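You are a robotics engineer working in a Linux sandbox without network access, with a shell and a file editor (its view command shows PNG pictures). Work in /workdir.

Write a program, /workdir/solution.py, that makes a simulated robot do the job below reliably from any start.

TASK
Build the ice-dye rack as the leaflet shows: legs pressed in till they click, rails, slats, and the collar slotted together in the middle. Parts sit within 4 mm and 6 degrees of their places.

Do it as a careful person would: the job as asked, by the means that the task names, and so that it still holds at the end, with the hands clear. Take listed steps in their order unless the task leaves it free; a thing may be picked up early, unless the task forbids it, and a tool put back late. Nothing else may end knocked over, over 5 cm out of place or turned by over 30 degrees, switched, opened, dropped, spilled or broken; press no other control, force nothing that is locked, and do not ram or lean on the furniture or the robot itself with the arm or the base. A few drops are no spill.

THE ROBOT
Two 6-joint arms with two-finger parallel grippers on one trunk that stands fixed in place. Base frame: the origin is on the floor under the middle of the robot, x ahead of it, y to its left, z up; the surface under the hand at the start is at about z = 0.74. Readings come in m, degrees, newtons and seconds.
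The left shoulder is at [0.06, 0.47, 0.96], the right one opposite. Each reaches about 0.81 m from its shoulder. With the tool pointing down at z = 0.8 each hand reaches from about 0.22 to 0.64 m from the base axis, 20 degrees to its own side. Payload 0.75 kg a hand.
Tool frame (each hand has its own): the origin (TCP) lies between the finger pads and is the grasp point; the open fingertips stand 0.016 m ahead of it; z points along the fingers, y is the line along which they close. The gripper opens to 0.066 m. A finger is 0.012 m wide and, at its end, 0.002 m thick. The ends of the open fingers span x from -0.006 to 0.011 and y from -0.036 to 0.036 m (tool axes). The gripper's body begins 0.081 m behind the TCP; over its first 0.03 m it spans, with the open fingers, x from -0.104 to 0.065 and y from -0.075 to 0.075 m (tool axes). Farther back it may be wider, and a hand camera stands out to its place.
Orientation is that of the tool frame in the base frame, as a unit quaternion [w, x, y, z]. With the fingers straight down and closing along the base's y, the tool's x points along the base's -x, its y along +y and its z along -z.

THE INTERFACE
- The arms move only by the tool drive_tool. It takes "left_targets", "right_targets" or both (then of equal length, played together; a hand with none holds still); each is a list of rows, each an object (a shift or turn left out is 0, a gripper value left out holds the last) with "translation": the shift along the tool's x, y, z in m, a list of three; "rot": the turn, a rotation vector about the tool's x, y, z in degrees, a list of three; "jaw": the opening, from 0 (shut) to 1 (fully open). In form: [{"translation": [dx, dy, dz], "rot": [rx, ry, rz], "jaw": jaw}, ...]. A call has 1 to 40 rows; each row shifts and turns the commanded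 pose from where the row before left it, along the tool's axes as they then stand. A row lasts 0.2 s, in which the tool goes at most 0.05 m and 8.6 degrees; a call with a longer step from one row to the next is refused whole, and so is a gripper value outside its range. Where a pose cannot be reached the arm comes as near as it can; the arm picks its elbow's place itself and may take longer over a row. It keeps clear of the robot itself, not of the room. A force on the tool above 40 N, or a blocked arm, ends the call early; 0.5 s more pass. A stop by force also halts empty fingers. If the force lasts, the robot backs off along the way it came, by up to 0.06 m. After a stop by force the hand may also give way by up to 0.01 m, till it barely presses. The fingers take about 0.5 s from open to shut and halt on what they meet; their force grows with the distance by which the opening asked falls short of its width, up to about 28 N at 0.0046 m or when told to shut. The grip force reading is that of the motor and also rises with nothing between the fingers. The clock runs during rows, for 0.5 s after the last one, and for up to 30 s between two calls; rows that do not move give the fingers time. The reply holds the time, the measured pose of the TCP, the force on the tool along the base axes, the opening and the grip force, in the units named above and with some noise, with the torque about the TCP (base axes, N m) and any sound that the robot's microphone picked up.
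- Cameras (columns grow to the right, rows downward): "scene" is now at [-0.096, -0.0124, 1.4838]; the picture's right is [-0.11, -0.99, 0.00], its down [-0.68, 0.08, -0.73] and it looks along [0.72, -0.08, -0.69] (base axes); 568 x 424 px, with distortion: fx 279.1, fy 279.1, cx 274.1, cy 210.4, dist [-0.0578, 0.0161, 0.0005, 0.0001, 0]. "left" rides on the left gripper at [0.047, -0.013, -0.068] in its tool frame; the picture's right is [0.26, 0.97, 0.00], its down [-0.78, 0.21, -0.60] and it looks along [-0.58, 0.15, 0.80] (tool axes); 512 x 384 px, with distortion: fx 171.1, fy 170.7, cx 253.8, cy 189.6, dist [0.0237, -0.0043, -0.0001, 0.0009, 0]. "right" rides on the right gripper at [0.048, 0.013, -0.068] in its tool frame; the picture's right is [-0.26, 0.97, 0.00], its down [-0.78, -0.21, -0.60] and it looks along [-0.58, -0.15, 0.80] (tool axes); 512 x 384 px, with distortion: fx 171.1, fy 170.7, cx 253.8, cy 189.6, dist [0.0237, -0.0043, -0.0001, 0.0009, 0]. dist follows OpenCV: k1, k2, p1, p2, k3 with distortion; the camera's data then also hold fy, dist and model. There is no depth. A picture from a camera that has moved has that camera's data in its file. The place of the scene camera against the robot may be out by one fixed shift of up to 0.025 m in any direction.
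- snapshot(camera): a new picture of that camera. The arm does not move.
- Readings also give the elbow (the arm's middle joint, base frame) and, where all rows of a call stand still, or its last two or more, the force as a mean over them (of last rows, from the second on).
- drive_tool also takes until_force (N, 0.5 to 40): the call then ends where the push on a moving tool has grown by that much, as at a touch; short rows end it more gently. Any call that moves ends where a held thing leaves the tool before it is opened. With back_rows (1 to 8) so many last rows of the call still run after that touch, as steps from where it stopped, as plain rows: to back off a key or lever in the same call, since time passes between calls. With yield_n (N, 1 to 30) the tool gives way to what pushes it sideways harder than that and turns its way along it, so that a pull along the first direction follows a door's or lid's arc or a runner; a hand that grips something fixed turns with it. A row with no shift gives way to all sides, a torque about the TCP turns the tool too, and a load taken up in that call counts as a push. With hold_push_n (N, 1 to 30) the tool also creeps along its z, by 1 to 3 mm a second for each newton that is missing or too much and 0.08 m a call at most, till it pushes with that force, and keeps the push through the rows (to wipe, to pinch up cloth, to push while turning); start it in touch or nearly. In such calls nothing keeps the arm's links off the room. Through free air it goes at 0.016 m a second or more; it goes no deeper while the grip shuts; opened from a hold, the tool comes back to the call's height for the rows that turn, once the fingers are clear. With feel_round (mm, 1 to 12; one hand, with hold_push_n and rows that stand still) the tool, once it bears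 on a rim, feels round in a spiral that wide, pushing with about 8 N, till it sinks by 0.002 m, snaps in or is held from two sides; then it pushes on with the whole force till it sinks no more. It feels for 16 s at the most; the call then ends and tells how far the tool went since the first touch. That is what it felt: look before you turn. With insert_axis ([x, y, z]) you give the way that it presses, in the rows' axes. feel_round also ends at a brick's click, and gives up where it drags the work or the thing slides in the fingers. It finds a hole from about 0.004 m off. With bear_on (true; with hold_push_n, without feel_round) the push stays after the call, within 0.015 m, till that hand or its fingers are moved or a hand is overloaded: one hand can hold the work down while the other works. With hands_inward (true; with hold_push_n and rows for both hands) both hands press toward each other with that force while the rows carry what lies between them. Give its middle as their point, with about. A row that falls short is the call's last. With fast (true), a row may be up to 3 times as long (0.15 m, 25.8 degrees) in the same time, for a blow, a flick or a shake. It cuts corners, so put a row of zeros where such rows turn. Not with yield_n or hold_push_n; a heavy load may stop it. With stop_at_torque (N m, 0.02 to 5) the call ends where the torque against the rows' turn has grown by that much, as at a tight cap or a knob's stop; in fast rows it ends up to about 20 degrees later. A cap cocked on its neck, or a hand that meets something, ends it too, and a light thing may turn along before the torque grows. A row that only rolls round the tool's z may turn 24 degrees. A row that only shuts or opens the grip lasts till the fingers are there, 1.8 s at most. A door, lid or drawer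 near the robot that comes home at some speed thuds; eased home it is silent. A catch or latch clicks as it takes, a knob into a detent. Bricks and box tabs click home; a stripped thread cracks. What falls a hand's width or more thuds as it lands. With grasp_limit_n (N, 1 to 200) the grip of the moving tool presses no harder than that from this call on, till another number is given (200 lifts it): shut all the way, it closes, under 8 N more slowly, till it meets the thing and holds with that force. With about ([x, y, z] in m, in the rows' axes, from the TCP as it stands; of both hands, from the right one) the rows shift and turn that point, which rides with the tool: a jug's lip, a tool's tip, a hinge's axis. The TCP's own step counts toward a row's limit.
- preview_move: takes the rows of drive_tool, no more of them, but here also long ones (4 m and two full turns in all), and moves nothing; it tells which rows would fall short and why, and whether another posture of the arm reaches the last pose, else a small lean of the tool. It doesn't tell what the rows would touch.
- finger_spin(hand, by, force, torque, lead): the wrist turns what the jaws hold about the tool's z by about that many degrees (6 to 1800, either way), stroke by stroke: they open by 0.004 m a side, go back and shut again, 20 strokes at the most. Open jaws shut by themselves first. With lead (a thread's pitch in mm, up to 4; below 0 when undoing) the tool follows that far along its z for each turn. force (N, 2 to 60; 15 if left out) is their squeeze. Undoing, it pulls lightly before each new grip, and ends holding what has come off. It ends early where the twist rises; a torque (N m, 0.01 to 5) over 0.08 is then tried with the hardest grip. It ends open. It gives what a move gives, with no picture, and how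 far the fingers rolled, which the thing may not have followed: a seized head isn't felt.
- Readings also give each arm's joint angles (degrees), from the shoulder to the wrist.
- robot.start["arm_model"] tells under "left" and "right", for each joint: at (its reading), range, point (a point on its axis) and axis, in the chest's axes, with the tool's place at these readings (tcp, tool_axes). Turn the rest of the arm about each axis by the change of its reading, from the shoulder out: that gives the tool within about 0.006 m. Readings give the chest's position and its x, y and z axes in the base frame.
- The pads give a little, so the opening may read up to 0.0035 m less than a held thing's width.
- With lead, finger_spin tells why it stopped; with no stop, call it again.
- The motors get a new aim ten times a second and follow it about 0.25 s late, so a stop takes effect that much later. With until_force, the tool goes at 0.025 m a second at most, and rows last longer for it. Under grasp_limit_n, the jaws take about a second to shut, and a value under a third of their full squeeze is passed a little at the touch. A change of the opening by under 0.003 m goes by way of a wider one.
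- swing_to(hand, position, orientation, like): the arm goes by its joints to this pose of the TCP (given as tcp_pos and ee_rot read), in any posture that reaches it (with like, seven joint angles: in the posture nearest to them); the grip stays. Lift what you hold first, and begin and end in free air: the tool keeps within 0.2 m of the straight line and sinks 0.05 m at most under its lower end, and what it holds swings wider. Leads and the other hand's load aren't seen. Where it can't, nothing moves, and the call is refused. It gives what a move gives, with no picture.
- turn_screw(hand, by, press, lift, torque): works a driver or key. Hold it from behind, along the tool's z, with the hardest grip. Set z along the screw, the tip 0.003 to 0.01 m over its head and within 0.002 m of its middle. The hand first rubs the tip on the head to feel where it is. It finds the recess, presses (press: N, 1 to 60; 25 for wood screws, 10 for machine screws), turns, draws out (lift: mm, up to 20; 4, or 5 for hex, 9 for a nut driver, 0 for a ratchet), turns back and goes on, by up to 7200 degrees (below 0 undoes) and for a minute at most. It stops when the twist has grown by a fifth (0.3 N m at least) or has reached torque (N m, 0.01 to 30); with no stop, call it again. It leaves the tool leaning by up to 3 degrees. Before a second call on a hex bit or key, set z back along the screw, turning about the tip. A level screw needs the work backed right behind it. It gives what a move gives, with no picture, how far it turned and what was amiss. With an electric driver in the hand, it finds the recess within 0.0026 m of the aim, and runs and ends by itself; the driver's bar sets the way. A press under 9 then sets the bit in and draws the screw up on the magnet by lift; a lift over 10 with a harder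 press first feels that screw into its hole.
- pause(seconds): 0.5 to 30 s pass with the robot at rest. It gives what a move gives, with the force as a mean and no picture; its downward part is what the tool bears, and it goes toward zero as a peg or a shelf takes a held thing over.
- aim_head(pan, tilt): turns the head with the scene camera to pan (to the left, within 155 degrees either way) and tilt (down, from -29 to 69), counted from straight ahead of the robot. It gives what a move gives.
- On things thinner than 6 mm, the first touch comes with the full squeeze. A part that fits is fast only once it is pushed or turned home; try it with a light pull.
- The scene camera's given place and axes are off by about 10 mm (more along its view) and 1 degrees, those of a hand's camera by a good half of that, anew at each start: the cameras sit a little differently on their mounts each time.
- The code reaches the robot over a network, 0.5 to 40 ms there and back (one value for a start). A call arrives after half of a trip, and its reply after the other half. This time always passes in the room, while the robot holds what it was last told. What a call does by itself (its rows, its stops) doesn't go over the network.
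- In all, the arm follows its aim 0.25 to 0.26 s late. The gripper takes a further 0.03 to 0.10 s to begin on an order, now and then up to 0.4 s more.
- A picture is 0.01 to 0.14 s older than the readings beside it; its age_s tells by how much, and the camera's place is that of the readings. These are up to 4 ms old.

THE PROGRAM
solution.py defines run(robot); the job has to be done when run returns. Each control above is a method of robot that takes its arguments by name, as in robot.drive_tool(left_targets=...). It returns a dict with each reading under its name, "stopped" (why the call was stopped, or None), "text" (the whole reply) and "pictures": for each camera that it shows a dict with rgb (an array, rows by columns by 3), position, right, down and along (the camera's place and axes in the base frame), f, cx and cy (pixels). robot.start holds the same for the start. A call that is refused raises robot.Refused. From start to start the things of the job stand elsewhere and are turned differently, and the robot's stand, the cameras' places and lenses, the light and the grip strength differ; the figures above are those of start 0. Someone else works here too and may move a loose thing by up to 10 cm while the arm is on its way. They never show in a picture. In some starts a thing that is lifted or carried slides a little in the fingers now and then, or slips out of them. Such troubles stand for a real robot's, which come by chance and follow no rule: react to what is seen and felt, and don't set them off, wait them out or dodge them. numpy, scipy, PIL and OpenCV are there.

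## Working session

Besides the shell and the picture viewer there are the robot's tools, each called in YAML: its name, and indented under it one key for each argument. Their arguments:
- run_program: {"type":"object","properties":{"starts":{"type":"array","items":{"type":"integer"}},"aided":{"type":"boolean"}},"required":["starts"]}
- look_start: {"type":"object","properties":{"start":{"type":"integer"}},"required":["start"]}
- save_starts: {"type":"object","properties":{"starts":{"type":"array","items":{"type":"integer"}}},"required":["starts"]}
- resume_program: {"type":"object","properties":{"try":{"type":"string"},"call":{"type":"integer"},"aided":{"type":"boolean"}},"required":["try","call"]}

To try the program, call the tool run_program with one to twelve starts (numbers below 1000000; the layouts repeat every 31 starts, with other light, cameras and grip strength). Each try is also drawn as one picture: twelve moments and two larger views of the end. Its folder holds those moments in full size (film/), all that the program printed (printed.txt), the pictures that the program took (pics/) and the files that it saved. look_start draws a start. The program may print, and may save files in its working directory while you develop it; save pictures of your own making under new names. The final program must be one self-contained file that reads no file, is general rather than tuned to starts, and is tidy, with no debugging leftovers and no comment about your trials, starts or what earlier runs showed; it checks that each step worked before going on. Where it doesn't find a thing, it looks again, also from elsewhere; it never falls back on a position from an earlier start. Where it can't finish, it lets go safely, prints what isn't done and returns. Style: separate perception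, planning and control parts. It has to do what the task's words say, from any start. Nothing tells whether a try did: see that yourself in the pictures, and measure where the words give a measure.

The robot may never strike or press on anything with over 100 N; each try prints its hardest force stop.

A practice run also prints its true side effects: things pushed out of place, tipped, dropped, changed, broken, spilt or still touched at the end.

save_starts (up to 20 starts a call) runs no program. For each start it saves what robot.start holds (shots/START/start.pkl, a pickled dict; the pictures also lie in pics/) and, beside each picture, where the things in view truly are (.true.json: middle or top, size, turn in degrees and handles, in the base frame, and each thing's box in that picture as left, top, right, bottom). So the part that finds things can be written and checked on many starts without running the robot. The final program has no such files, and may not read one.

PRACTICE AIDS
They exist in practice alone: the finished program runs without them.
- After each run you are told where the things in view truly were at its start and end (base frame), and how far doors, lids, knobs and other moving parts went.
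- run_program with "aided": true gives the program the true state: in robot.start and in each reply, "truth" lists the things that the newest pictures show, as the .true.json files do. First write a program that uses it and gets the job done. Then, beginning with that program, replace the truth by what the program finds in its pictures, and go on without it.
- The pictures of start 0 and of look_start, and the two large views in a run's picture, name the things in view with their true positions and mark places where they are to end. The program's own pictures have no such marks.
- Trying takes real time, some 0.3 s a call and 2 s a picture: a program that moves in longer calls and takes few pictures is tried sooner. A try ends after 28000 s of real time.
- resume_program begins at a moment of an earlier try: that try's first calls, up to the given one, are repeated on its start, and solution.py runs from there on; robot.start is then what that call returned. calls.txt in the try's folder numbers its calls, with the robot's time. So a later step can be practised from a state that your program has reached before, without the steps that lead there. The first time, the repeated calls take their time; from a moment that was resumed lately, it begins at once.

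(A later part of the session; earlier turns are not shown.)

```bash
cd /workdir; cat src/f_sight.py | sed -n 1,290p
```

```text
# ======================================================================================
# Perception, part 3: matching the models to a picture, and finding parts afresh
# ======================================================================================
QUARTER_X, QUARTER_Y, ON_CORNER = rot(EX * math.pi / 2), rot(EY * math.pi / 2), rot(EX * math.pi / 4)
RESTING = {
    'leg': [np.eye(3), QUARTER_Y, QUARTER_Y.T],
    'slat': [np.eye(3)],
    'rail': [np.eye(3), QUARTER_X, QUARTER_X.T, QUARTER_X @ QUARTER_X],
    'long wall': [np.eye(3), QUARTER_X, QUARTER_X.T, QUARTER_X @ QUARTER_X],
    'short wall': [np.eye(3), QUARTER_X, QUARTER_X.T, QUARTER_X @ QUARTER_X],
    'pan': [np.eye(3)],
    'board': [np.eye(3)]}
BARS = 'rail', 'slat', 'long wall', 'short wall'
PASS_MARK = {'green': 0.6, 'blue': 0.62, 'orange': 0.62, 'white': 0.55, 'dark': 0.58, 'plain': 0.5, 'grey': 0.4}
CLEAR_MARK = {'green': 0.72, 'blue': 0.77, 'orange': 0.74, 'white': 0.85, 'dark': 0.7, 'plain': 0.68, 'grey': 0.6}
FIND_MARK = {'green': (0.7, 0.5), 'blue': (0.7, 0.5), 'orange': (0.68, 0.5), 'white': (0.88, 0.88), 'dark': (0.7, 0.65),
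             'plain': (0.58, 0.4), 'grey': (0.45, 0.3)}


class Match:
    """A shape fitted to a picture's edges, starting from the pose T with covariance S.

    A passable or good fit can refine what is expected; only a clear one can overturn it.
    """

    def __init__(self, view, shape, T, S, blockers=(), covered=True):
        self.picture, self.camera, self.inward = view.picture, view.camera, view.inward
        self.shape, self.cover = shape, view.cover if covered else None
        self.blockers = view.in_front(shape, T, blockers)
        self.pose, self.score, self.support, self.surprise = T, 0.0, 0.0, 0.0
        self.clear = self.good = self.passable = False
        edges = self._edges(T)
        self.seen, self.size = edges.rim.sum() / max(edges.possible, 1), edges.weight.clip(0, 1)[edges.rim].sum()
        if self.size < 12:
            return
        root, total = square_root(S), np.zeros(6)
        motion = image_motion(view.picture, view.camera, apply(view.inward @ T, edges.local), T[:3, 3])
        blur = math.sqrt(np.mean((np.einsum('ni,nij->nj', edges.normal, motion) @ root) ** 2) * 6)
        if blur > 1.6:
            total = best_overlay([edges], [motion], root, view.rng)
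            edges = None
        for reach in (4, 3, 2, 2):
            self.pose = nudged(T, total)
            edges = edges or self._edges(self.pose)
            if edges.count < 10:
                return
            step, moved = self._refine(edges, reach if blur > 0.8 else 2, root, total)
            total, self.edges, edges = total + step, edges, None
            if moved < 0.35:
                break
        self.pose = nudged(T, total)
        self.surprise = norm(np.linalg.lstsq(root, total, rcond=1e-4)[0])
        self.clear = self.score > CLEAR_MARK[shape.colour] and self.balance > 0.5 and self.surprise < 5.5
        self.good = self.score > PASS_MARK[shape.colour] and self.balance > 0.3
        fair = self.score > 0.75 * PASS_MARK[shape.colour] and self.balance > 0.2 and self.surprise < 3.5
        mirrors_its_ground = shape.colour == 'dark' and self.score > 0.3 and self.surprise < 2
        self.passable = self.good or fair or mirrors_its_ground

    def _edges(self, T):
        return Edges(self.picture, self.shape, self.inward @ T, self.blockers, self.cover)

    def _refine(self, edges, reach, root, total):
        """Robust least squares for a nudge and a swelling of the outline; returns the nudge and its size in pixels."""
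        offsets, quality = edges.search(reach)
        arms = edges.local @ self.pose[:3, :3].T
        pull = edges.gradient(apply(self.inward @ self.pose, edges.local)) @ self.camera[:3, :3].T
        J = np.c_[pull, cross(arms, pull), edges.rim]
        prior = np.zeros((7, 7))
        prior[:6, :6], prior[6, 6] = root @ root.T, 0.2 ** 2
        start, step = np.r_[total, 0], np.zeros(7)
        trust = edges.weight * quality / 0.5 ** 2 / max(1.0, edges.weight.sum() / 150)
        for width in (reach * 0.8, reach * 0.5, 0.8, 0.6):
            weight = trust / (1 + ((offsets - J @ step) / width) ** 2) ** 2
            information = J.T @ (J * weight[:, None])
            step = np.linalg.solve(np.eye(7) + prior @ information, prior @ (J.T @ (weight * offsets)) - start)
        rest = offsets - J @ step
        gradient = J.T @ (weight * rest) + information[:, 6] * step[6]
        share = information[:6, 6] / (information[6, 6] + 1 / prior[6, 6])
        self.information = information[:6, :6] - np.outer(share, information[6, :6])
        self.pull = gradient[:6] - share * gradient[6]
        hits = (np.abs(rest) < 0.9) * ramp(quality, 0.1, 0.35)
        worth = edges.weight.clip(0, 1) * np.where(edges.rim, 1, 0.3)
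        self.score, self.support = float(hits @ worth / (worth.sum() + 3)), float((hits - 0.5) @ worth)
        ways = edges.normal[edges.rim] * np.sqrt(worth[edges.rim])[:, None]
        met, every = ways.T @ (ways * hits[edges.rim, None]) + 2 * np.eye(2), ways.T @ ways + 2 * np.eye(2)
        self.balance = float(np.linalg.eigvals(np.linalg.solve(every, met)).real.min())
        return step[:6], float(np.abs(J[:, :6] @ step[:6]).max())


class View:
    """One picture, taken by the camera called name, at work on the belief."""

    def __init__(self, belief, name, data):
        self.belief, self.name, self.picture = belief, name, Picture(data)
        self.rng = np.random.default_rng(int(self.picture.rgb[::40, ::40].sum()))
        self.matches = {}
        self._aim()
        if name in HANDS:
            belief.age(name)
            self._fit_fingers()
        self._mask_robot()

    def _located(self):
        return self.belief.camera(self.name, self.picture.given)

    def _aim(self):
        self.camera = self._located()[0]
        self.inward = inv(self.camera)

    def _expect(self, thing):
        T, J = self.belief.relative(self.belief.locate(thing), self._located())
        return T, J @ self.belief.P @ J.T

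    def _fuse(self, thing, T, information, pull, floor):
        """Takes in a measured pose of thing; floor is the covariance that no picture gets below."""
        turn = both(self.camera[:3, :3]).T
        soften = np.linalg.inv(np.eye(6) + information @ floor)

        def predict():
            camera = self._located()
            placed, J = self.belief.relative(self.belief.locate(thing), camera)
            return inv(camera[0]) @ placed, both(camera[0][:3, :3]).T @ J

        self.belief.fuse(predict, self.inward @ T, turn @ soften @ information @ turn.T, turn @ soften @ pull)
        self._aim()

    def _accept(self, thing, match):
        reach = norm(match.pose[:3, 3] - self.camera[:3, 3])
        floor = spread(2.0, 0.3) if match.shape.colour == 'grey' else spread(0.12 + 0.8 * reach, 0.1)
        self._fuse(thing, match.pose, match.information, match.pull, floor)

    def _fit_fingers(self):
        """The open fingers' outline tells how the camera sits on the hand. It has more contrast than their inner edges."""
        def contrast(match):
            edges = match.edges.subset(match.edges.rim)
            outside, inside = (sample(self.picture.level, edges.uv + side * edges.normal) for side in (2, -2))
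            return np.average((outside - inside).clip(0, 1.2), weights=edges.weight + 1e-6) * (match.score > 0.7)

        T, S = self._expect(self.name)
        doubt, shape = math.sqrt(np.trace(S[:3, :3])), make_fingers(round(self.belief.gap[self.name] / MM, 1))
        if self.belief.gap[self.name] > 0.025 and doubt > 0.25 * MM:
            first, best = doubt > 3 * MM, None
            for widen in (1, 2, 2, 0.4, 0.4, 0.1, 0.4, 0.1) if first else (1,):
                match = Match(self, shape, best.pose if best and widen < 1 else T, S * widen, covered=False)
                best = max(filter(None, (best, match.good and match)), key=contrast, default=None)
            if best and best.score > (0.8 if first else 0.7):
                self._accept(self.name, best)

    def _mask_robot(self):
        """cover masks what the robot may hide; busy adds the other hand's fingers, which hide things only behind them."""
        belief, picture = self.belief, self.picture
        cover, busy = np.zeros((2, picture.height, picture.width), np.uint8)
        cube = np.array(list(itertools.product((-1, 1), repeat=3)))
        self.hands = []
        for hand in HANDS:
            tool, gap = belief.pose(hand), round(belief.gap[hand] / MM)
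            if hand == self.name:
                for hull in make_fingers(gap).hulls:
                    picture.paint(cover, apply(self.inward @ tool, hull))
                continue
            self.hands.append((make_gripper(gap), tool))
            blur = min(0.02, 1.5 * math.sqrt(np.trace(self._expect(hand)[1][:3, :3]) / 3))
            for hull in make_gripper(gap).hulls:
                picture.paint(busy, apply(self.inward, (apply(tool, hull)[:, None] + cube * blur).reshape(-1, 3)))
            joints = belief.arms[hand].chain(belief.q[hand] + belief.error(hand)[Arm.OFFSETS])[2]
            for a, b in ((joints[1] - EZ * 0.12, joints[1]), joints[1:3], joints[2:4]):
                picture.paint(cover, apply(self.inward, np.vstack([a + cube * (0.035 + blur), b + cube * (0.035 + blur)])))
        self.cover = cv2.dilate(cover, np.ones((7, 7), np.uint8)) > 0
        self.busy = self.cover | (busy > 0)

    def in_front(self, shape, T, others):
        """Those of the others, in the camera's frame, that may hide a part of the shape at T."""
        eye, near = self.camera[:3, 3], []
        reach = norm(T[:3, 3] - eye)
        for other, placed in others:
            along = np.clip((placed[:3, 3] - eye) @ (T[:3, 3] - eye) / reach ** 2, 0, 1)
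            if norm(eye + along * (T[:3, 3] - eye) - placed[:3, 3]) < other.radius + shape.radius:
                near.append((other, self.inward @ placed))
        return near

    def _blockers(self, part):
        belief = self.belief
        return self.hands + [(p.shape, belief.pose(p)) for p in belief.parts
                             if p is not part and p is not belief.board and not p.lost]

    def _near(self, part):
        point = apply(self.inward, self.belief.pose(part)[:3, 3])
        return self.name == 'scene' or (norm(point) < 0.32 + part.shape.radius and point[2] > -part.shape.radius)

    def align(self):
        """While a hand's camera is still far off, lays all known parts onto the picture together."""
        belief = self.belief
        parts = [p for p in belief.parts[1:] if not p.lost and p.parent not in HANDS and self._near(p)]
        for _ in range(2):
            sets = [(Edges(self.picture, p.shape, self.inward @ belief.pose(p), cover=self.busy), belief.pose(p)) for p in parts]
            sets = [(edges, placed) for edges, placed in sets if edges.rim.sum() > 12]
            if not sets:
                return
            anchor = next(p for p in (belief.pan, belief.board, *parts) if not p.lost)
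            T, S = self._expect(anchor)
            motions = [image_motion(self.picture, self.camera, apply(self.inward @ placed, edges.local), T[:3, 3])
                       for edges, placed in sets]
            if np.median((np.concatenate(motions) @ square_root(S)).std(2)) * math.sqrt(6) < 4:
                return
            found = nudged(T, best_overlay([edges for edges, _ in sets], motions, square_root(S), self.rng, 5000))
            self._fuse(anchor, found, np.linalg.inv(0.12 * S + spread(1, 0.3)), np.zeros(6), np.zeros((6, 6)))

    def track(self, parts):
        """Refits known parts. One that should show but doesn't is looked for close by, and else counts as lost."""
        belief = self.belief
        for part in parts:
            in_own_shade = part.parent == self.name and part.kind == 'slat'
            if not part.sightings or in_own_shade or not self._near(part):
                continue
            T, S = self._expect(part)
            match = Match(self, part.shape, T, S, self._blockers(part))
            if match.size < 12:
                continue
            in_plain_view = match.seen > (0.25 if part.parent in HANDS else 0.4)
            weak = part.seat and match.score < CLEAR_MARK[part.shape.colour] + 0.08
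            if in_plain_view and not belief.is_fast(part) and (weak or not match.good or match.surprise > 5.5):
                moved = belief.wander(part)
                wider = Match(self, part.shape, T, S + moved, self._blockers(part))
                if wider.clear and wider.score > match.score + (-0.05 if match.surprise > 5.5 else 0.08 * match.passable):
                    belief.loosen(part, moved)
                    match = wider
            if part.seat is None:
                match, shift = self._count_notches(match, part)
                belief.shift(part, T @ shift)
            self.matches[part] = match
            loose = part.parent is None and part.seat is None and len(RESTING[part.kind]) > 1
            if loose and self.name != 'scene' and match.seen > 0.6 and match.score < 0.82:
                other = self._other_posture(part, match)
                if other:
                    self._adopt(part, other)
                    continue
            close = self.name != 'scene' and norm(T[:3, 3] - self.camera[:3, 3]) < 0.2 + part.shape.radius
            if match.good or (match.passable and close and not part.lost):
                self._accept(part, match)
                part.lost = False
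                part.sightings += int(match.seen > 0.4)
            elif match.seen > 0.45 and belief.can_vanish(part) and (close or match.score < 0.3):
                part.lost = True
        belief.drop_doubles()

    def _count_notches(self, match, part):
        """A rail looks much the same a notch further along. Returns the fit that explains most edges, and its shift."""
        if match.shape is SHAPES['rail'] and self.name != 'scene' and match.score > 0.5:
            doubt = spread(np.array([3, 1.5, 2]), 1.0, match.pose[:3, :3])
            for notch in pose(EX * NOTCH_PITCH), pose(-EX * NOTCH_PITCH):
                other = Match(self, match.shape, match.pose @ notch, doubt, self._blockers(part))
                if other.good and other.support > match.support + 10:
                    other, further = self._count_notches(other, part)
                    return other, notch @ further
        return match, np.eye(4)

    def detect(self, kind, fallen):
        """Looks for the lost parts of a kind anywhere in the picture. One that may have fallen may lean, or lie on the rack."""
        belief, tried = self.belief, []
        while lost := [part for part in belief.of_kind(kind) if part.lost]:
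            astray = fallen and kind in BARS and kind in belief.missing()
            supports = [BOARD_TOP] + (self._rack_tops()[-1:] if astray else [])
            finds = [self._find(kind, support, astray and self.name != 'scene', tried) for support in supports]
            best = max(filter(None, finds), key=lambda match: match.rank, default=None)
            if best is None:
                return
            tried.append(best.seed)
            self._adopt(min(lost, key=lambda p: 0.15 if p.local is None else norm(belief.pose(p)[:3, 3] - best.pose[:3, 3])), best)

    def _find(self, kind, support, leaning, tried):
        """The best credible fit at the first seed that has one."""
        evidence, free = self._evidence(kind)
        for centre, yaw in self._seeds(kind, evidence, free, support, tried):
            ranges = np.linspace(0.92, 1.06, 8) if kind == 'board' else (1.0,)
            matches = [self._try(kind, T, scale=scale) for T in self._postures(kind, centre, yaw) for scale in ranges]
            matches += [self._try(kind, T, leaning=True) for T in self._leaning(kind, centre, yaw)] if leaning else []
            matches = [m for m in matches if self._credible(m, evidence * free) and self._on_table(kind, m.pose[:3, 3])]
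            if matches:
                best = max(matches, key=lambda match: match.rank)
                best.seed = centre
                return best
            tried.append(centre)

    def _adopt(self, part, match):
        """Starts a part afresh from a find. Its resting height and level are known in the room, its place only from the camera."""
        if part is self.belief.pan and part.local is not None and match.pose[:3, 0] @ part.local[:3, 0] < 0:
            match.start, match.pose = (T @ flat_pose(0, 0, 0, math.pi) for T in (match.start, match.pose))
        upright_leg = part.kind == 'leg' and match.start[2, 2] > 0.9
```

run_program:
  starts: [1000,1003,1006,1009,1012,1015,1018,1021,1024,1027]
  aided: false

```text
start 1000: the program ran to its end; ended at 658 s after 591 calls; force stops 0; side effects: none; picture: runs/039_start1000/film.png
truly, at the start (base frame, m): drip pan middle [0.478, -0.035, 0.761], turned -90.0 degrees; notched rail middle [0.341, 0.303, 0.76], turned -95.0 degrees; notched rail middle [0.303, -0.029, 0.76], turned 76.0 degrees; rack slat middle [0.573, 0.345, 0.761], turned 91.0 degrees; rack slat middle [0.507, 0.29, 0.761], turned -90.0 degrees; rack slat middle [0.507, 0.245, 0.761], turned -90.0 degrees; rack slat middle [0.507, 0.2, 0.761], turned -90.0 degrees; rack slat middle [0.361, 0.151, 0.758], turned 83.0 degrees; long collar wall middle [0.265, -0.292, 0.76], turned -88.0 degrees; short collar wall middle [0.652, -0.278, 0.766], turned -167.0 degrees; long collar wall middle [0.379, -0.295, 0.769], turned -67.0 degrees; short collar wall middle [0.45, -0.462, 0.767], turned 69.0 degrees; rack leg middle [0.299, -0.398, 0.781], turned 160.0 degrees; rack leg middle [0.61, -0.215, 0.781], turned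 -160.0 degrees; rack leg middle [0.611, -0.391, 0.781], turned -116.0 degrees; rack leg middle [0.5, -0.481, 0.749], turned 0.0 degrees
truly, at the end (base frame, m): drip pan middle [0.386, -0.019, 0.761], turned -90.0 degrees; notched rail middle [0.318, -0.02, 0.821], turned -90.0 degrees; notched rail middle [0.454, -0.02, 0.821], turned -90.0 degrees; rack slat middle [0.387, -0.02, 0.83], turned 90.0 degrees; rack slat middle [0.386, -0.056, 0.83], turned 90.0 degrees; rack slat middle [0.387, 0.016, 0.83], turned -90.0 degrees; rack slat middle [0.387, -0.092, 0.83], turned -90.0 degrees; rack slat middle [0.387, 0.052, 0.83], turned 90.0 degrees; long collar wall middle [0.34, -0.019, 0.856], turned 89.0 degrees; short collar wall middle [0.386, -0.085, 0.856], turned 180.0 degrees; long collar wall middle [0.432, -0.019, 0.856], turned -91.0 degrees; short collar wall middle [0.387, 0.046, 0.856], turned 180.0 degrees; rack leg middle [0.317, -0.124, 0.791], turned -170.0 degrees; rack leg middle [0.454, 0.085, 0.791], turned -160.0 degrees; rack leg middle [0.318, 0.086, 0.791], turned -71.0 degrees; rack leg middle [0.453, -0.125, 0.791], turned -117.0 degrees
The rack is built.

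start 1003: the program ran to its end; ended at 736 s after 682 calls; force stops 0; side effects: none; picture: runs/039_start1003/film.png
truly, at the start (base frame, m): drip pan middle [0.478, -0.035, 0.761], turned -90.0 degrees; notched rail middle [0.317, 0.24, 0.76], turned -90.0 degrees; notched rail middle [0.372, 0.24, 0.76], turned -90.0 degrees; rack slat middle [0.507, 0.335, 0.761], turned -90.0 degrees; rack slat middle [0.507, 0.29, 0.761], turned -90.0 degrees; rack slat middle [0.609, 0.26, 0.757], turned 91.0 degrees; rack slat middle [0.507, 0.2, 0.761], turned -90.0 degrees; rack slat middle [0.285, 0.217, 0.755], turned 179.0 degrees; long collar wall middle [0.288, -0.299, 0.769], turned -99.0 degrees; short collar wall middle [0.657, -0.34, 0.745], turned -97.0 degrees; long collar wall middle [0.393, -0.31, 0.769], turned -90.0 degrees; short collar wall middle [0.518, -0.4, 0.769], turned -180.0 degrees; rack leg middle [0.618, -0.13, 0.781], turned -104.0 degrees; rack leg middle [0.544, -0.369, 0.781], turned -88.0 degrees; rack leg middle [0.326, -0.067, 0.781], turned 68.0 degrees; rack leg middle [0.514, -0.311, 0.781], turned 1.0 degrees
truly, at the end (base frame, m): drip pan middle [0.38, -0.041, 0.761], turned -91.0 degrees; notched rail middle [0.313, -0.04, 0.821], turned 89.0 degrees; notched rail middle [0.449, -0.041, 0.821], turned -90.0 degrees; rack slat middle [0.382, -0.041, 0.83], turned 90.0 degrees; rack slat middle [0.38, -0.005, 0.83], turned -90.0 degrees; rack slat middle [0.381, 0.032, 0.83], turned 90.0 degrees; rack slat middle [0.38, -0.077, 0.83], turned -90.0 degrees; rack slat middle [0.378, -0.112, 0.83], turned -90.0 degrees; long collar wall middle [0.334, -0.041, 0.856], turned -91.0 degrees; short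 collar wall middle [0.379, -0.107, 0.856], turned 180.0 degrees; long collar wall middle [0.426, -0.042, 0.856], turned -91.0 degrees; short collar wall middle [0.381, 0.025, 0.856], turned -1.0 degrees; rack leg middle [0.449, 0.063, 0.791], turned -74.0 degrees; rack leg middle [0.311, -0.146, 0.791], turned -105.0 degrees; rack leg middle [0.447, -0.147, 0.791], turned 7.0 degrees; rack leg middle [0.313, 0.064, 0.791], turned 28.0 degrees
The rack is built.

start 1006: the program ran to its end; ended at 602 s after 559 calls; force stops 0; side effects: none; picture: runs/039_start1006/film.png
truly, at the start (base frame, m): drip pan middle [0.408, -0.061, 0.761], turned 167.0 degrees; notched rail middle [0.303, 0.337, 0.76], turned -105.0 degrees; notched rail middle [0.372, 0.24, 0.76], turned -90.0 degrees; rack slat middle [0.507, 0.335, 0.761], turned -90.0 degrees; rack slat middle [0.521, 0.288, 0.761], turned -82.0 degrees; rack slat middle [0.507, 0.245, 0.761], turned -90.0 degrees; rack slat middle [0.507, 0.2, 0.761], turned -90.0 degrees; rack slat middle [0.49, 0.144, 0.758], turned 109.0 degrees; long collar wall middle [0.434, -0.468, 0.767], turned 126.0 degrees; short collar wall middle [0.429, -0.33, 0.769], turned 0.0 degrees; long collar wall middle [0.482, -0.365, 0.769], turned 0.0 degrees; short collar wall middle [0.596, -0.19, 0.769], turned -84.0 degrees; rack leg middle [0.538, -0.426, 0.781], turned 121.0 degrees; rack leg middle [0.3, -0.247, 0.781], turned -5.0 degrees; rack leg middle [0.582, -0.329, 0.781], turned -134.0 degrees; rack leg middle [0.387, -0.258, 0.781], turned -81.0 degrees
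truly, at the end (base frame, m): drip pan middle [0.408, -0.063, 0.761], turned 168.0 degrees; notched rail middle [0.393, -0.13, 0.821], turned 168.0 degrees; notched rail middle [0.421, 0.003, 0.821], turned -12.0 degrees; rack slat middle [0.442, -0.072, 0.83], turned 168.0 degrees; rack slat middle [0.337, -0.047, 0.83], turned 168.0 degrees; rack slat middle [0.372, -0.055, 0.83], turned 168.0 degrees; rack slat middle [0.478, -0.078, 0.83], turned 168.0 degrees; rack slat middle [0.407, -0.062, 0.83], turned -12.0 degrees; long collar wall middle [0.418, -0.017, 0.856], turned -11.0 degrees; short collar wall middle [0.343, -0.049, 0.856], turned 77.0 degrees; long collar wall middle [0.398, -0.107, 0.856], turned -11.0 degrees; short collar wall middle [0.473, -0.075, 0.856], turned -102.0 degrees; rack leg middle [0.524, -0.018, 0.791], turned -147.0 degrees; rack leg middle [0.496, -0.151, 0.791], turned -2.0 degrees; rack leg middle [0.319, 0.026, 0.791], turned -104.0 degrees; rack leg middle [0.291, -0.107, 0.791], turned -48.0 degrees
The rack is built.

start 1009: the program ran to its end; ended at 727 s after 653 calls; force stops 0; side effects: none; picture: runs/039_start1009/film.png
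truly, at the start (base frame, m): drip pan middle [0.527, 0.015, 0.761], turned -90.0 degrees; notched rail middle [0.315, 0.287, 0.751], turned -88.0 degrees; notched rail middle [0.362, 0.157, 0.76], turned -90.0 degrees; rack slat middle [0.557, 0.385, 0.761], turned -90.0 degrees; rack slat middle [0.557, 0.34, 0.761], turned -90.0 degrees; rack slat middle [0.64, 0.312, 0.759], turned -88.0 degrees; rack slat middle [0.388, 0.406, 0.755], turned 2.0 degrees; rack slat middle [0.557, 0.205, 0.761], turned -90.0 degrees; long collar wall middle [0.344, -0.28, 0.769], turned -111.0 degrees; short collar wall middle [0.587, -0.287, 0.769], turned 172.0 degrees; long collar wall middle [0.402, -0.169, 0.769], turned 91.0 degrees; short collar wall middle [0.64, -0.371, 0.769], turned 12.0 degrees; rack leg middle [0.366, -0.091, 0.781], turned 15.0 degrees; rack leg middle [0.404, -0.348, 0.781], turned -6.0 degrees; rack leg middle [0.412, -0.393, 0.781], turned 159.0 degrees; rack leg middle [0.474, -0.35, 0.781], turned 46.0 degrees
truly, at the end (base frame, m): drip pan middle [0.432, 0.01, 0.761], turned -91.0 degrees; notched rail middle [0.364, 0.01, 0.821], turned -91.0 degrees; notched rail middle [0.5, 0.008, 0.821], turned 89.0 degrees; rack slat middle [0.432, 0.009, 0.83], turned -91.0 degrees; rack slat middle [0.433, 0.045, 0.83], turned 89.0 degrees; rack slat middle [0.434, 0.081, 0.83], turned -91.0 degrees; rack slat middle [0.432, -0.063, 0.83], turned -91.0 degrees; rack slat middle [0.433, -0.027, 0.83], turned -91.0 degrees; long collar wall middle [0.478, 0.009, 0.856], turned 89.0 degrees; short collar wall middle [0.434, 0.075, 0.856], turned -1.0 degrees; long collar wall middle [0.386, 0.01, 0.856], turned 89.0 degrees; short collar wall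 middle [0.431, -0.056, 0.856], turned -1.0 degrees; rack leg middle [0.366, 0.115, 0.791], turned 75.0 degrees; rack leg middle [0.499, -0.096, 0.791], turned -52.0 degrees; rack leg middle [0.502, 0.114, 0.791], turned 69.0 degrees; rack leg middle [0.363, -0.095, 0.791], turned 76.0 degrees
The rack is built.

start 1012: the program ran to its end; ended at 1050 s after 934 calls; force stops 0; side effects: none; picture: runs/039_start1012/film.png
truly, at the start (base frame, m): drip pan middle [0.436, -0.068, 0.761], turned -2.0 degrees; notched rail middle [0.317, 0.24, 0.76], turned -90.0 degrees; notched rail middle [0.372, 0.24, 0.76], turned -90.0 degrees; rack slat middle [0.507, 0.335, 0.761], turned -90.0 degrees; rack slat middle [0.507, 0.29, 0.761], turned -90.0 degrees; rack slat middle [0.579, 0.239, 0.76], turned -98.0 degrees; rack slat middle [0.507, 0.2, 0.761], turned -90.0 degrees; rack slat middle [0.507, 0.155, 0.761], turned -90.0 degrees; long collar wall middle [0.422, -0.378, 0.769], turned -178.0 degrees; short collar wall middle [0.441, -0.193, 0.769], turned 3.0 degrees; long collar wall middle [0.444, -0.341, 0.769], turned -179.0 degrees; short collar wall middle [0.424, -0.469, 0.765], turned 153.0 degrees; rack leg middle [0.297, -0.287, 0.781], turned -98.0 degrees; rack leg middle [0.431, -0.244, 0.781], turned -179.0 degrees; rack leg middle [0.534, -0.4, 0.781], turned -90.0 degrees; rack leg middle [0.663, -0.36, 0.749], turned -92.0 degrees
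truly, at the end (base frame, m): drip pan middle [0.437, -0.067, 0.761], turned -1.0 degrees; notched rail middle [0.436, -0.136, 0.821], turned 179.0 degrees; notched rail middle [0.439, 0.001, 0.821], turned 179.0 degrees; rack slat middle [0.51, -0.07, 0.83], turned 179.0 degrees; rack slat middle [0.473, -0.069, 0.83], turned 179.0 degrees; rack slat middle [0.438, -0.069, 0.83], turned 179.0 degrees; rack slat middle [0.365, -0.065, 0.83], turned 178.0 degrees; rack slat middle [0.401, -0.066, 0.83], turned 179.0 degrees; long collar wall middle [0.439, -0.021, 0.856], turned 178.0 degrees; short collar wall middle [0.372, -0.065, 0.856], turned -91.0 degrees; long collar wall middle [0.437, -0.113, 0.856], turned -2.0 degrees; short collar wall middle [0.504, -0.069, 0.856], turned -92.0 degrees; rack leg middle [0.544, -0.002, 0.791], turned 142.0 degrees; rack leg middle [0.334, 0.003, 0.791], turned -86.0 degrees; rack leg middle [0.331, -0.133, 0.791], turned -46.0 degrees; rack leg middle [0.541, -0.138, 0.791], turned -59.0 degrees
The rack is built.

start 1015: the program ran to its end; ended at 629 s after 583 calls; force stops 0; side effects: none; picture: runs/039_start1015/film.png
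truly, at the start (base frame, m): drip pan middle [0.45, 0.066, 0.761], turned -89.0 degrees; notched rail middle [0.268, 0.425, 0.751], turned 90.0 degrees; notched rail middle [0.284, 0.144, 0.76], turned 95.0 degrees; rack slat middle [0.508, 0.435, 0.761], turned -90.0 degrees; rack slat middle [0.508, 0.39, 0.761], turned -90.0 degrees; rack slat middle [0.341, 0.374, 0.755], turned -7.0 degrees; rack slat middle [0.527, 0.287, 0.761], turned -90.0 degrees; rack slat middle [0.508, 0.255, 0.761], turned -90.0 degrees; long collar wall middle [0.327, -0.21, 0.769], turned -90.0 degrees; short collar wall middle [0.517, -0.24, 0.769], turned 180.0 degrees; long collar wall middle [0.398, -0.28, 0.769], turned -81.0 degrees; short collar wall middle [0.562, -0.288, 0.769], turned 8.0 degrees; rack leg middle [0.615, 0.112, 0.781], turned -166.0 degrees; rack leg middle [0.279, -0.227, 0.781], turned 85.0 degrees; rack leg middle [0.587, -0.072, 0.781], turned -153.0 degrees; rack leg middle [0.294, -0.055, 0.781], turned -74.0 degrees
truly, at the end (base frame, m): drip pan middle [0.449, 0.068, 0.761], turned -89.0 degrees; notched rail middle [0.38, 0.066, 0.821], turned -89.0 degrees; notched rail middle [0.517, 0.069, 0.821], turned -88.0 degrees; rack slat middle [0.448, 0.14, 0.83], turned -89.0 degrees; rack slat middle [0.449, 0.032, 0.83], turned 92.0 degrees; rack slat middle [0.452, -0.004, 0.83], turned -88.0 degrees; rack slat middle [0.449, 0.067, 0.83], turned -88.0 degrees; rack slat middle [0.449, 0.104, 0.83], turned -88.0 degrees; long collar wall middle [0.403, 0.066, 0.856], turned 92.0 degrees; short collar wall middle [0.446, 0.134, 0.856], turned 1.0 degrees; long collar wall middle [0.495, 0.069, 0.856], turned -88.0 degrees; short collar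 wall middle [0.452, 0.002, 0.856], turned 1.0 degrees; rack leg middle [0.514, 0.174, 0.791], turned -134.0 degrees; rack leg middle [0.383, -0.039, 0.791], turned 100.0 degrees; rack leg middle [0.519, -0.036, 0.791], turned -107.0 degrees; rack leg middle [0.378, 0.171, 0.791], turned -86.0 degrees
The rack is built.

start 1018: the program ran to its end; ended at 802 s after 726 calls; force stops 0; side effects: none; picture: runs/039_start1018/film.png
truly, at the start (base frame, m): drip pan middle [0.478, -0.035, 0.761], turned -90.0 degrees; notched rail middle [0.323, 0.213, 0.76], turned -98.0 degrees; notched rail middle [0.257, 0.132, 0.751], turned -91.0 degrees; rack slat middle [0.444, 0.394, 0.753], turned 147.0 degrees; rack slat middle [0.507, 0.29, 0.761], turned -90.0 degrees; rack slat middle [0.507, 0.245, 0.761], turned -90.0 degrees; rack slat middle [0.507, 0.2, 0.761], turned -90.0 degrees; rack slat middle [0.507, 0.155, 0.761], turned -90.0 degrees; long collar wall middle [0.325, -0.367, 0.769], turned -76.0 degrees; short collar wall middle [0.52, -0.266, 0.769], turned 85.0 degrees; long collar wall middle [0.287, -0.144, 0.769], turned 104.0 degrees; short collar wall middle [0.658, -0.369, 0.745], turned -91.0 degrees; rack leg middle [0.404, -0.373, 0.781], turned 12.0 degrees; rack leg middle [0.344, 0.008, 0.781], turned 13.0 degrees; rack leg middle [0.617, -0.234, 0.781], turned -67.0 degrees; rack leg middle [0.354, -0.098, 0.781], turned -23.0 degrees
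truly, at the end (base frame, m): drip pan middle [0.383, -0.022, 0.761], turned -90.0 degrees; notched rail middle [0.452, -0.024, 0.821], turned 90.0 degrees; notched rail middle [0.316, -0.022, 0.821], turned -90.0 degrees; rack slat middle [0.385, -0.095, 0.83], turned 90.0 degrees; rack slat middle [0.384, 0.013, 0.83], turned -91.0 degrees; rack slat middle [0.385, -0.023, 0.83], turned -90.0 degrees; rack slat middle [0.384, 0.05, 0.83], turned -91.0 degrees; rack slat middle [0.382, -0.059, 0.83], turned -91.0 degrees; long collar wall middle [0.337, -0.022, 0.856], turned 91.0 degrees; short collar wall middle [0.383, 0.043, 0.856], turned 0.0 degrees; long collar wall middle [0.429, -0.023, 0.856], turned 91.0 degrees; short collar wall middle [0.384, -0.088, 0.856], turned 0.0 degrees; rack leg middle [0.315, -0.127, 0.791], turned 56.0 degrees; rack leg middle [0.316, 0.083, 0.791], turned 12.0 degrees; rack leg middle [0.452, 0.082, 0.791], turned 7.0 degrees; rack leg middle [0.451, -0.128, 0.791], turned 37.0 degrees
The rack is built.

start 1021: the program ran to its end; ended at 750 s after 711 calls; force stops 0; side effects: none; picture: runs/039_start1021/film.png
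truly, at the start (base frame, m): drip pan middle [0.527, 0.015, 0.761], turned -90.0 degrees; notched rail middle [0.339, 0.33, 0.76], turned 105.0 degrees; notched rail middle [0.422, 0.29, 0.76], turned -90.0 degrees; rack slat middle [0.599, 0.412, 0.755], turned -75.0 degrees; rack slat middle [0.557, 0.34, 0.761], turned -90.0 degrees; rack slat middle [0.557, 0.295, 0.761], turned -90.0 degrees; rack slat middle [0.557, 0.25, 0.761], turned -90.0 degrees; rack slat middle [0.557, 0.205, 0.761], turned -90.0 degrees; long collar wall middle [0.361, -0.201, 0.769], turned 67.0 degrees; short collar wall middle [0.55, -0.31, 0.769], turned -92.0 degrees; long collar wall middle [0.442, -0.26, 0.769], turned -90.0 degrees; short collar wall middle [0.397, -0.383, 0.769], turned -94.0 degrees; rack leg middle [0.405, -0.018, 0.781], turned 100.0 degrees; rack leg middle [0.353, -0.056, 0.781], turned -69.0 degrees; rack leg middle [0.694, -0.283, 0.772], turned -125.0 degrees; rack leg middle [0.662, -0.175, 0.781], turned -162.0 degrees
truly, at the end (base frame, m): drip pan middle [0.433, 0.027, 0.761], turned -91.0 degrees; notched rail middle [0.502, 0.025, 0.821], turned -91.0 degrees; notched rail middle [0.365, 0.028, 0.821], turned -91.0 degrees; rack slat middle [0.433, 0.062, 0.83], turned -91.0 degrees; rack slat middle [0.433, -0.009, 0.83], turned -91.0 degrees; rack slat middle [0.433, 0.026, 0.83], turned -91.0 degrees; rack slat middle [0.434, 0.099, 0.83], turned -91.0 degrees; rack slat middle [0.433, -0.046, 0.83], turned -91.0 degrees; long collar wall middle [0.387, 0.027, 0.856], turned -91.0 degrees; short collar wall middle [0.432, -0.04, 0.856], turned 178.0 degrees; long collar wall middle [0.479, 0.025, 0.856], turned -91.0 degrees; short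 collar wall middle [0.435, 0.092, 0.856], turned 179.0 degrees; rack leg middle [0.362, -0.077, 0.791], turned -30.0 degrees; rack leg middle [0.498, -0.08, 0.791], turned -41.0 degrees; rack leg middle [0.367, 0.133, 0.791], turned -97.0 degrees; rack leg middle [0.503, 0.13, 0.791], turned -144.0 degrees
The rack is built.

start 1024: the program ran to its end; ended at 829 s after 720 calls; force stops 0; side effects: none; picture: runs/039_start1024/film.png
truly, at the start (base frame, m): drip pan middle [0.527, -0.135, 0.761], turned -90.0 degrees; notched rail middle [0.359, 0.106, 0.76], turned -106.0 degrees; notched rail middle [0.422, 0.14, 0.76], turned -90.0 degrees; rack slat middle [0.557, 0.235, 0.761], turned -90.0 degrees; rack slat middle [0.557, 0.19, 0.761], turned -90.0 degrees; rack slat middle [0.557, 0.145, 0.761], turned -90.0 degrees; rack slat middle [0.557, 0.1, 0.761], turned -90.0 degrees; rack slat middle [0.557, 0.055, 0.761], turned -90.0 degrees; long collar wall middle [0.468, -0.397, 0.769], turned -8.0 degrees; short collar wall middle [0.652, -0.437, 0.769], turned 162.0 degrees; long collar wall middle [0.35, -0.3, 0.769], turned 88.0 degrees; short collar wall middle [0.521, -0.527, 0.769], turned 174.0 degrees; rack leg middle [0.381, -0.232, 0.781], turned -170.0 degrees; rack leg middle [0.656, -0.174, 0.781], turned -127.0 degrees; rack leg middle [0.617, -0.532, 0.781], turned -179.0 degrees; rack leg middle [0.41, -0.354, 0.781], turned 42.0 degrees
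truly, at the end (base frame, m): drip pan middle [0.468, -0.124, 0.761], turned -92.0 degrees; notched rail middle [0.536, -0.125, 0.821], turned -92.0 degrees; notched rail middle [0.401, -0.122, 0.821], turned -92.0 degrees; rack slat middle [0.468, -0.088, 0.83], turned 89.0 degrees; rack slat middle [0.467, -0.124, 0.83], turned 89.0 degrees; rack slat middle [0.47, -0.052, 0.83], turned 87.0 degrees; rack slat middle [0.466, -0.195, 0.83], turned 89.0 degrees; rack slat middle [0.469, -0.16, 0.83], turned 89.0 degrees; long collar wall middle [0.515, -0.126, 0.856], turned -91.0 degrees; short collar wall middle [0.47, -0.058, 0.856], turned 178.0 degrees; long collar wall middle [0.423, -0.122, 0.856], turned 89.0 degrees; short collar wall middle [0.468, -0.189, 0.856], turned 178.0 degrees; rack leg middle [0.404, -0.017, 0.791], turned -97.0 degrees; rack leg middle [0.397, -0.227, 0.791], turned -173.0 degrees; rack leg middle [0.533, -0.231, 0.791], turned -151.0 degrees; rack leg middle [0.539, -0.021, 0.791], turned -6.0 degrees
The rack is built.

start 1027: the program ran to its end; ended at 957 s after 857 calls; force stops 0; side effects: none; picture: runs/039_start1027/film.png
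truly, at the start (base frame, m): drip pan middle [0.551, -0.012, 0.761], turned -87.0 degrees; notched rail middle [0.367, 0.29, 0.76], turned -90.0 degrees; notched rail middle [0.422, 0.29, 0.76], turned -90.0 degrees; rack slat middle [0.557, 0.385, 0.761], turned -90.0 degrees; rack slat middle [0.557, 0.34, 0.761], turned -90.0 degrees; rack slat middle [0.557, 0.295, 0.761], turned -90.0 degrees; rack slat middle [0.557, 0.25, 0.761], turned -90.0 degrees; rack slat middle [0.557, 0.205, 0.761], turned -90.0 degrees; long collar wall middle [0.328, -0.308, 0.769], turned -78.0 degrees; short collar wall middle [0.56, -0.348, 0.769], turned 162.0 degrees; long collar wall middle [0.442, -0.26, 0.769], turned -90.0 degrees; short collar wall middle [0.412, -0.359, 0.769], turned 90.0 degrees; rack leg middle [0.38, -0.362, 0.781], turned 159.0 degrees; rack leg middle [0.405, -0.086, 0.781], turned 179.0 degrees; rack leg middle [0.562, -0.404, 0.772], turned -37.0 degrees; rack leg middle [0.49, -0.297, 0.781], turned 61.0 degrees
truly, at the end (base frame, m): drip pan middle [0.436, 0.012, 0.761], turned -88.0 degrees; notched rail middle [0.368, 0.009, 0.821], turned -87.0 degrees; notched rail middle [0.505, 0.015, 0.821], turned -88.0 degrees; rack slat middle [0.432, 0.084, 0.83], turned -87.0 degrees; rack slat middle [0.434, 0.049, 0.83], turned -87.0 degrees; rack slat middle [0.437, -0.024, 0.83], turned -87.0 degrees; rack slat middle [0.437, 0.012, 0.83], turned -87.0 degrees; rack slat middle [0.439, -0.06, 0.83], turned -87.0 degrees; long collar wall middle [0.39, 0.01, 0.856], turned 91.0 degrees; short collar wall middle [0.438, -0.054, 0.856], turned -178.0 degrees; long collar wall middle [0.482, 0.013, 0.856], turned 92.0 degrees; short collar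 wall middle [0.435, 0.077, 0.856], turned 2.0 degrees; rack leg middle [0.373, -0.095, 0.791], turned -153.0 degrees; rack leg middle [0.5, 0.12, 0.791], turned -43.0 degrees; rack leg middle [0.364, 0.115, 0.791], turned -35.0 degrees; rack leg middle [0.508, -0.09, 0.791], turned 21.0 degrees
The rack is built.
```

```bash
cd /workdir; ls runs/039_start1000; grep -n -i "pan" src/j_job.py | head -30
```

```text
calls.txt
film
film.png
pics
printed.txt
solution.py
18:        self.seats = leaflet_seats(self.belief.pan)
20:        self.surveyed = self.reviewed = self.pan_goal = None
21:        self.pan_moves = 0
50:        elif belief.board.lost or belief.pan.lost or belief.strayed():
55:            return (self.arrange_pan() or self.clear_rack(seats[0]) or self.free_shut_in(seats) or any(map(self.space_walls, seats))
69:        self.robot.aim_head(pan=0, tilt=50)
89:        elusive = [part for part in lost if self.losses[part] % 2 == 0 and part is not belief.pan]
92:        rack = [self.views_of(belief.pose(belief.pan)[:2, 3], skip)] if any(part.seat for part in belief.parts) else []
109:        return not (belief.pan.lost or belief.board.lost) or belief.vain_searches < self.SEARCHES
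119:        """With no move at hand, looks at everything afresh and allows for moving the pan again."""
126:        self.pan_moves, self.reviewed = 0, None
194:        for hand, T in itertools.islice(self.planner.viewpoints(np.r_[belief.pose(belief.pan)[:2, 3], top], 0.21), 2):
200:    def arrange_pan(self):
201:        """Brings the pan within easy reach, first clearing its way. Returns whether that took a move."""
202:        belief, planner, pan = self.belief, self.planner, self.belief.pan
203:        if self.pan_moves == 0:
204:            self.pan_goal = planner.pan_place(self.open_seats())
205:        self.pan_moves += 1
206:        if self.pan_goal is not None and self.pan_moves < 12 and differs(belief.pose(pan), self.pan_goal, 14, 180):
207:            lane = np.vstack([apply(T, pan.shape.corners) for T in (belief.pose(pan), self.pan_goal)])
208:            for part in planner.in_the_way(self.pan_goal):
211:            plan = planner.direct(pan, planner.spots(pan), Seat('pan', self.pan_goal))
213:                self.skills.drag_pan(plan)
214:                self.inspect(pan)
216:        self.pan_goal = None
223:        early += [part for part in belief.loose() if part.kind != seat.kind and planner.over_pan(part)]
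248:        for parts, order in (([part for part in loose if planner.over_pan(part)], 1), (loose, -1)):
272:            if not plan.pick or misses == (2 if part.kind == 'slat' else 4) or self.belief.pan.lost and seat.base:
282:            self.belief.loosen(self.belief.pan, 0.03 * self.belief.wander(self.belief.pan))
```

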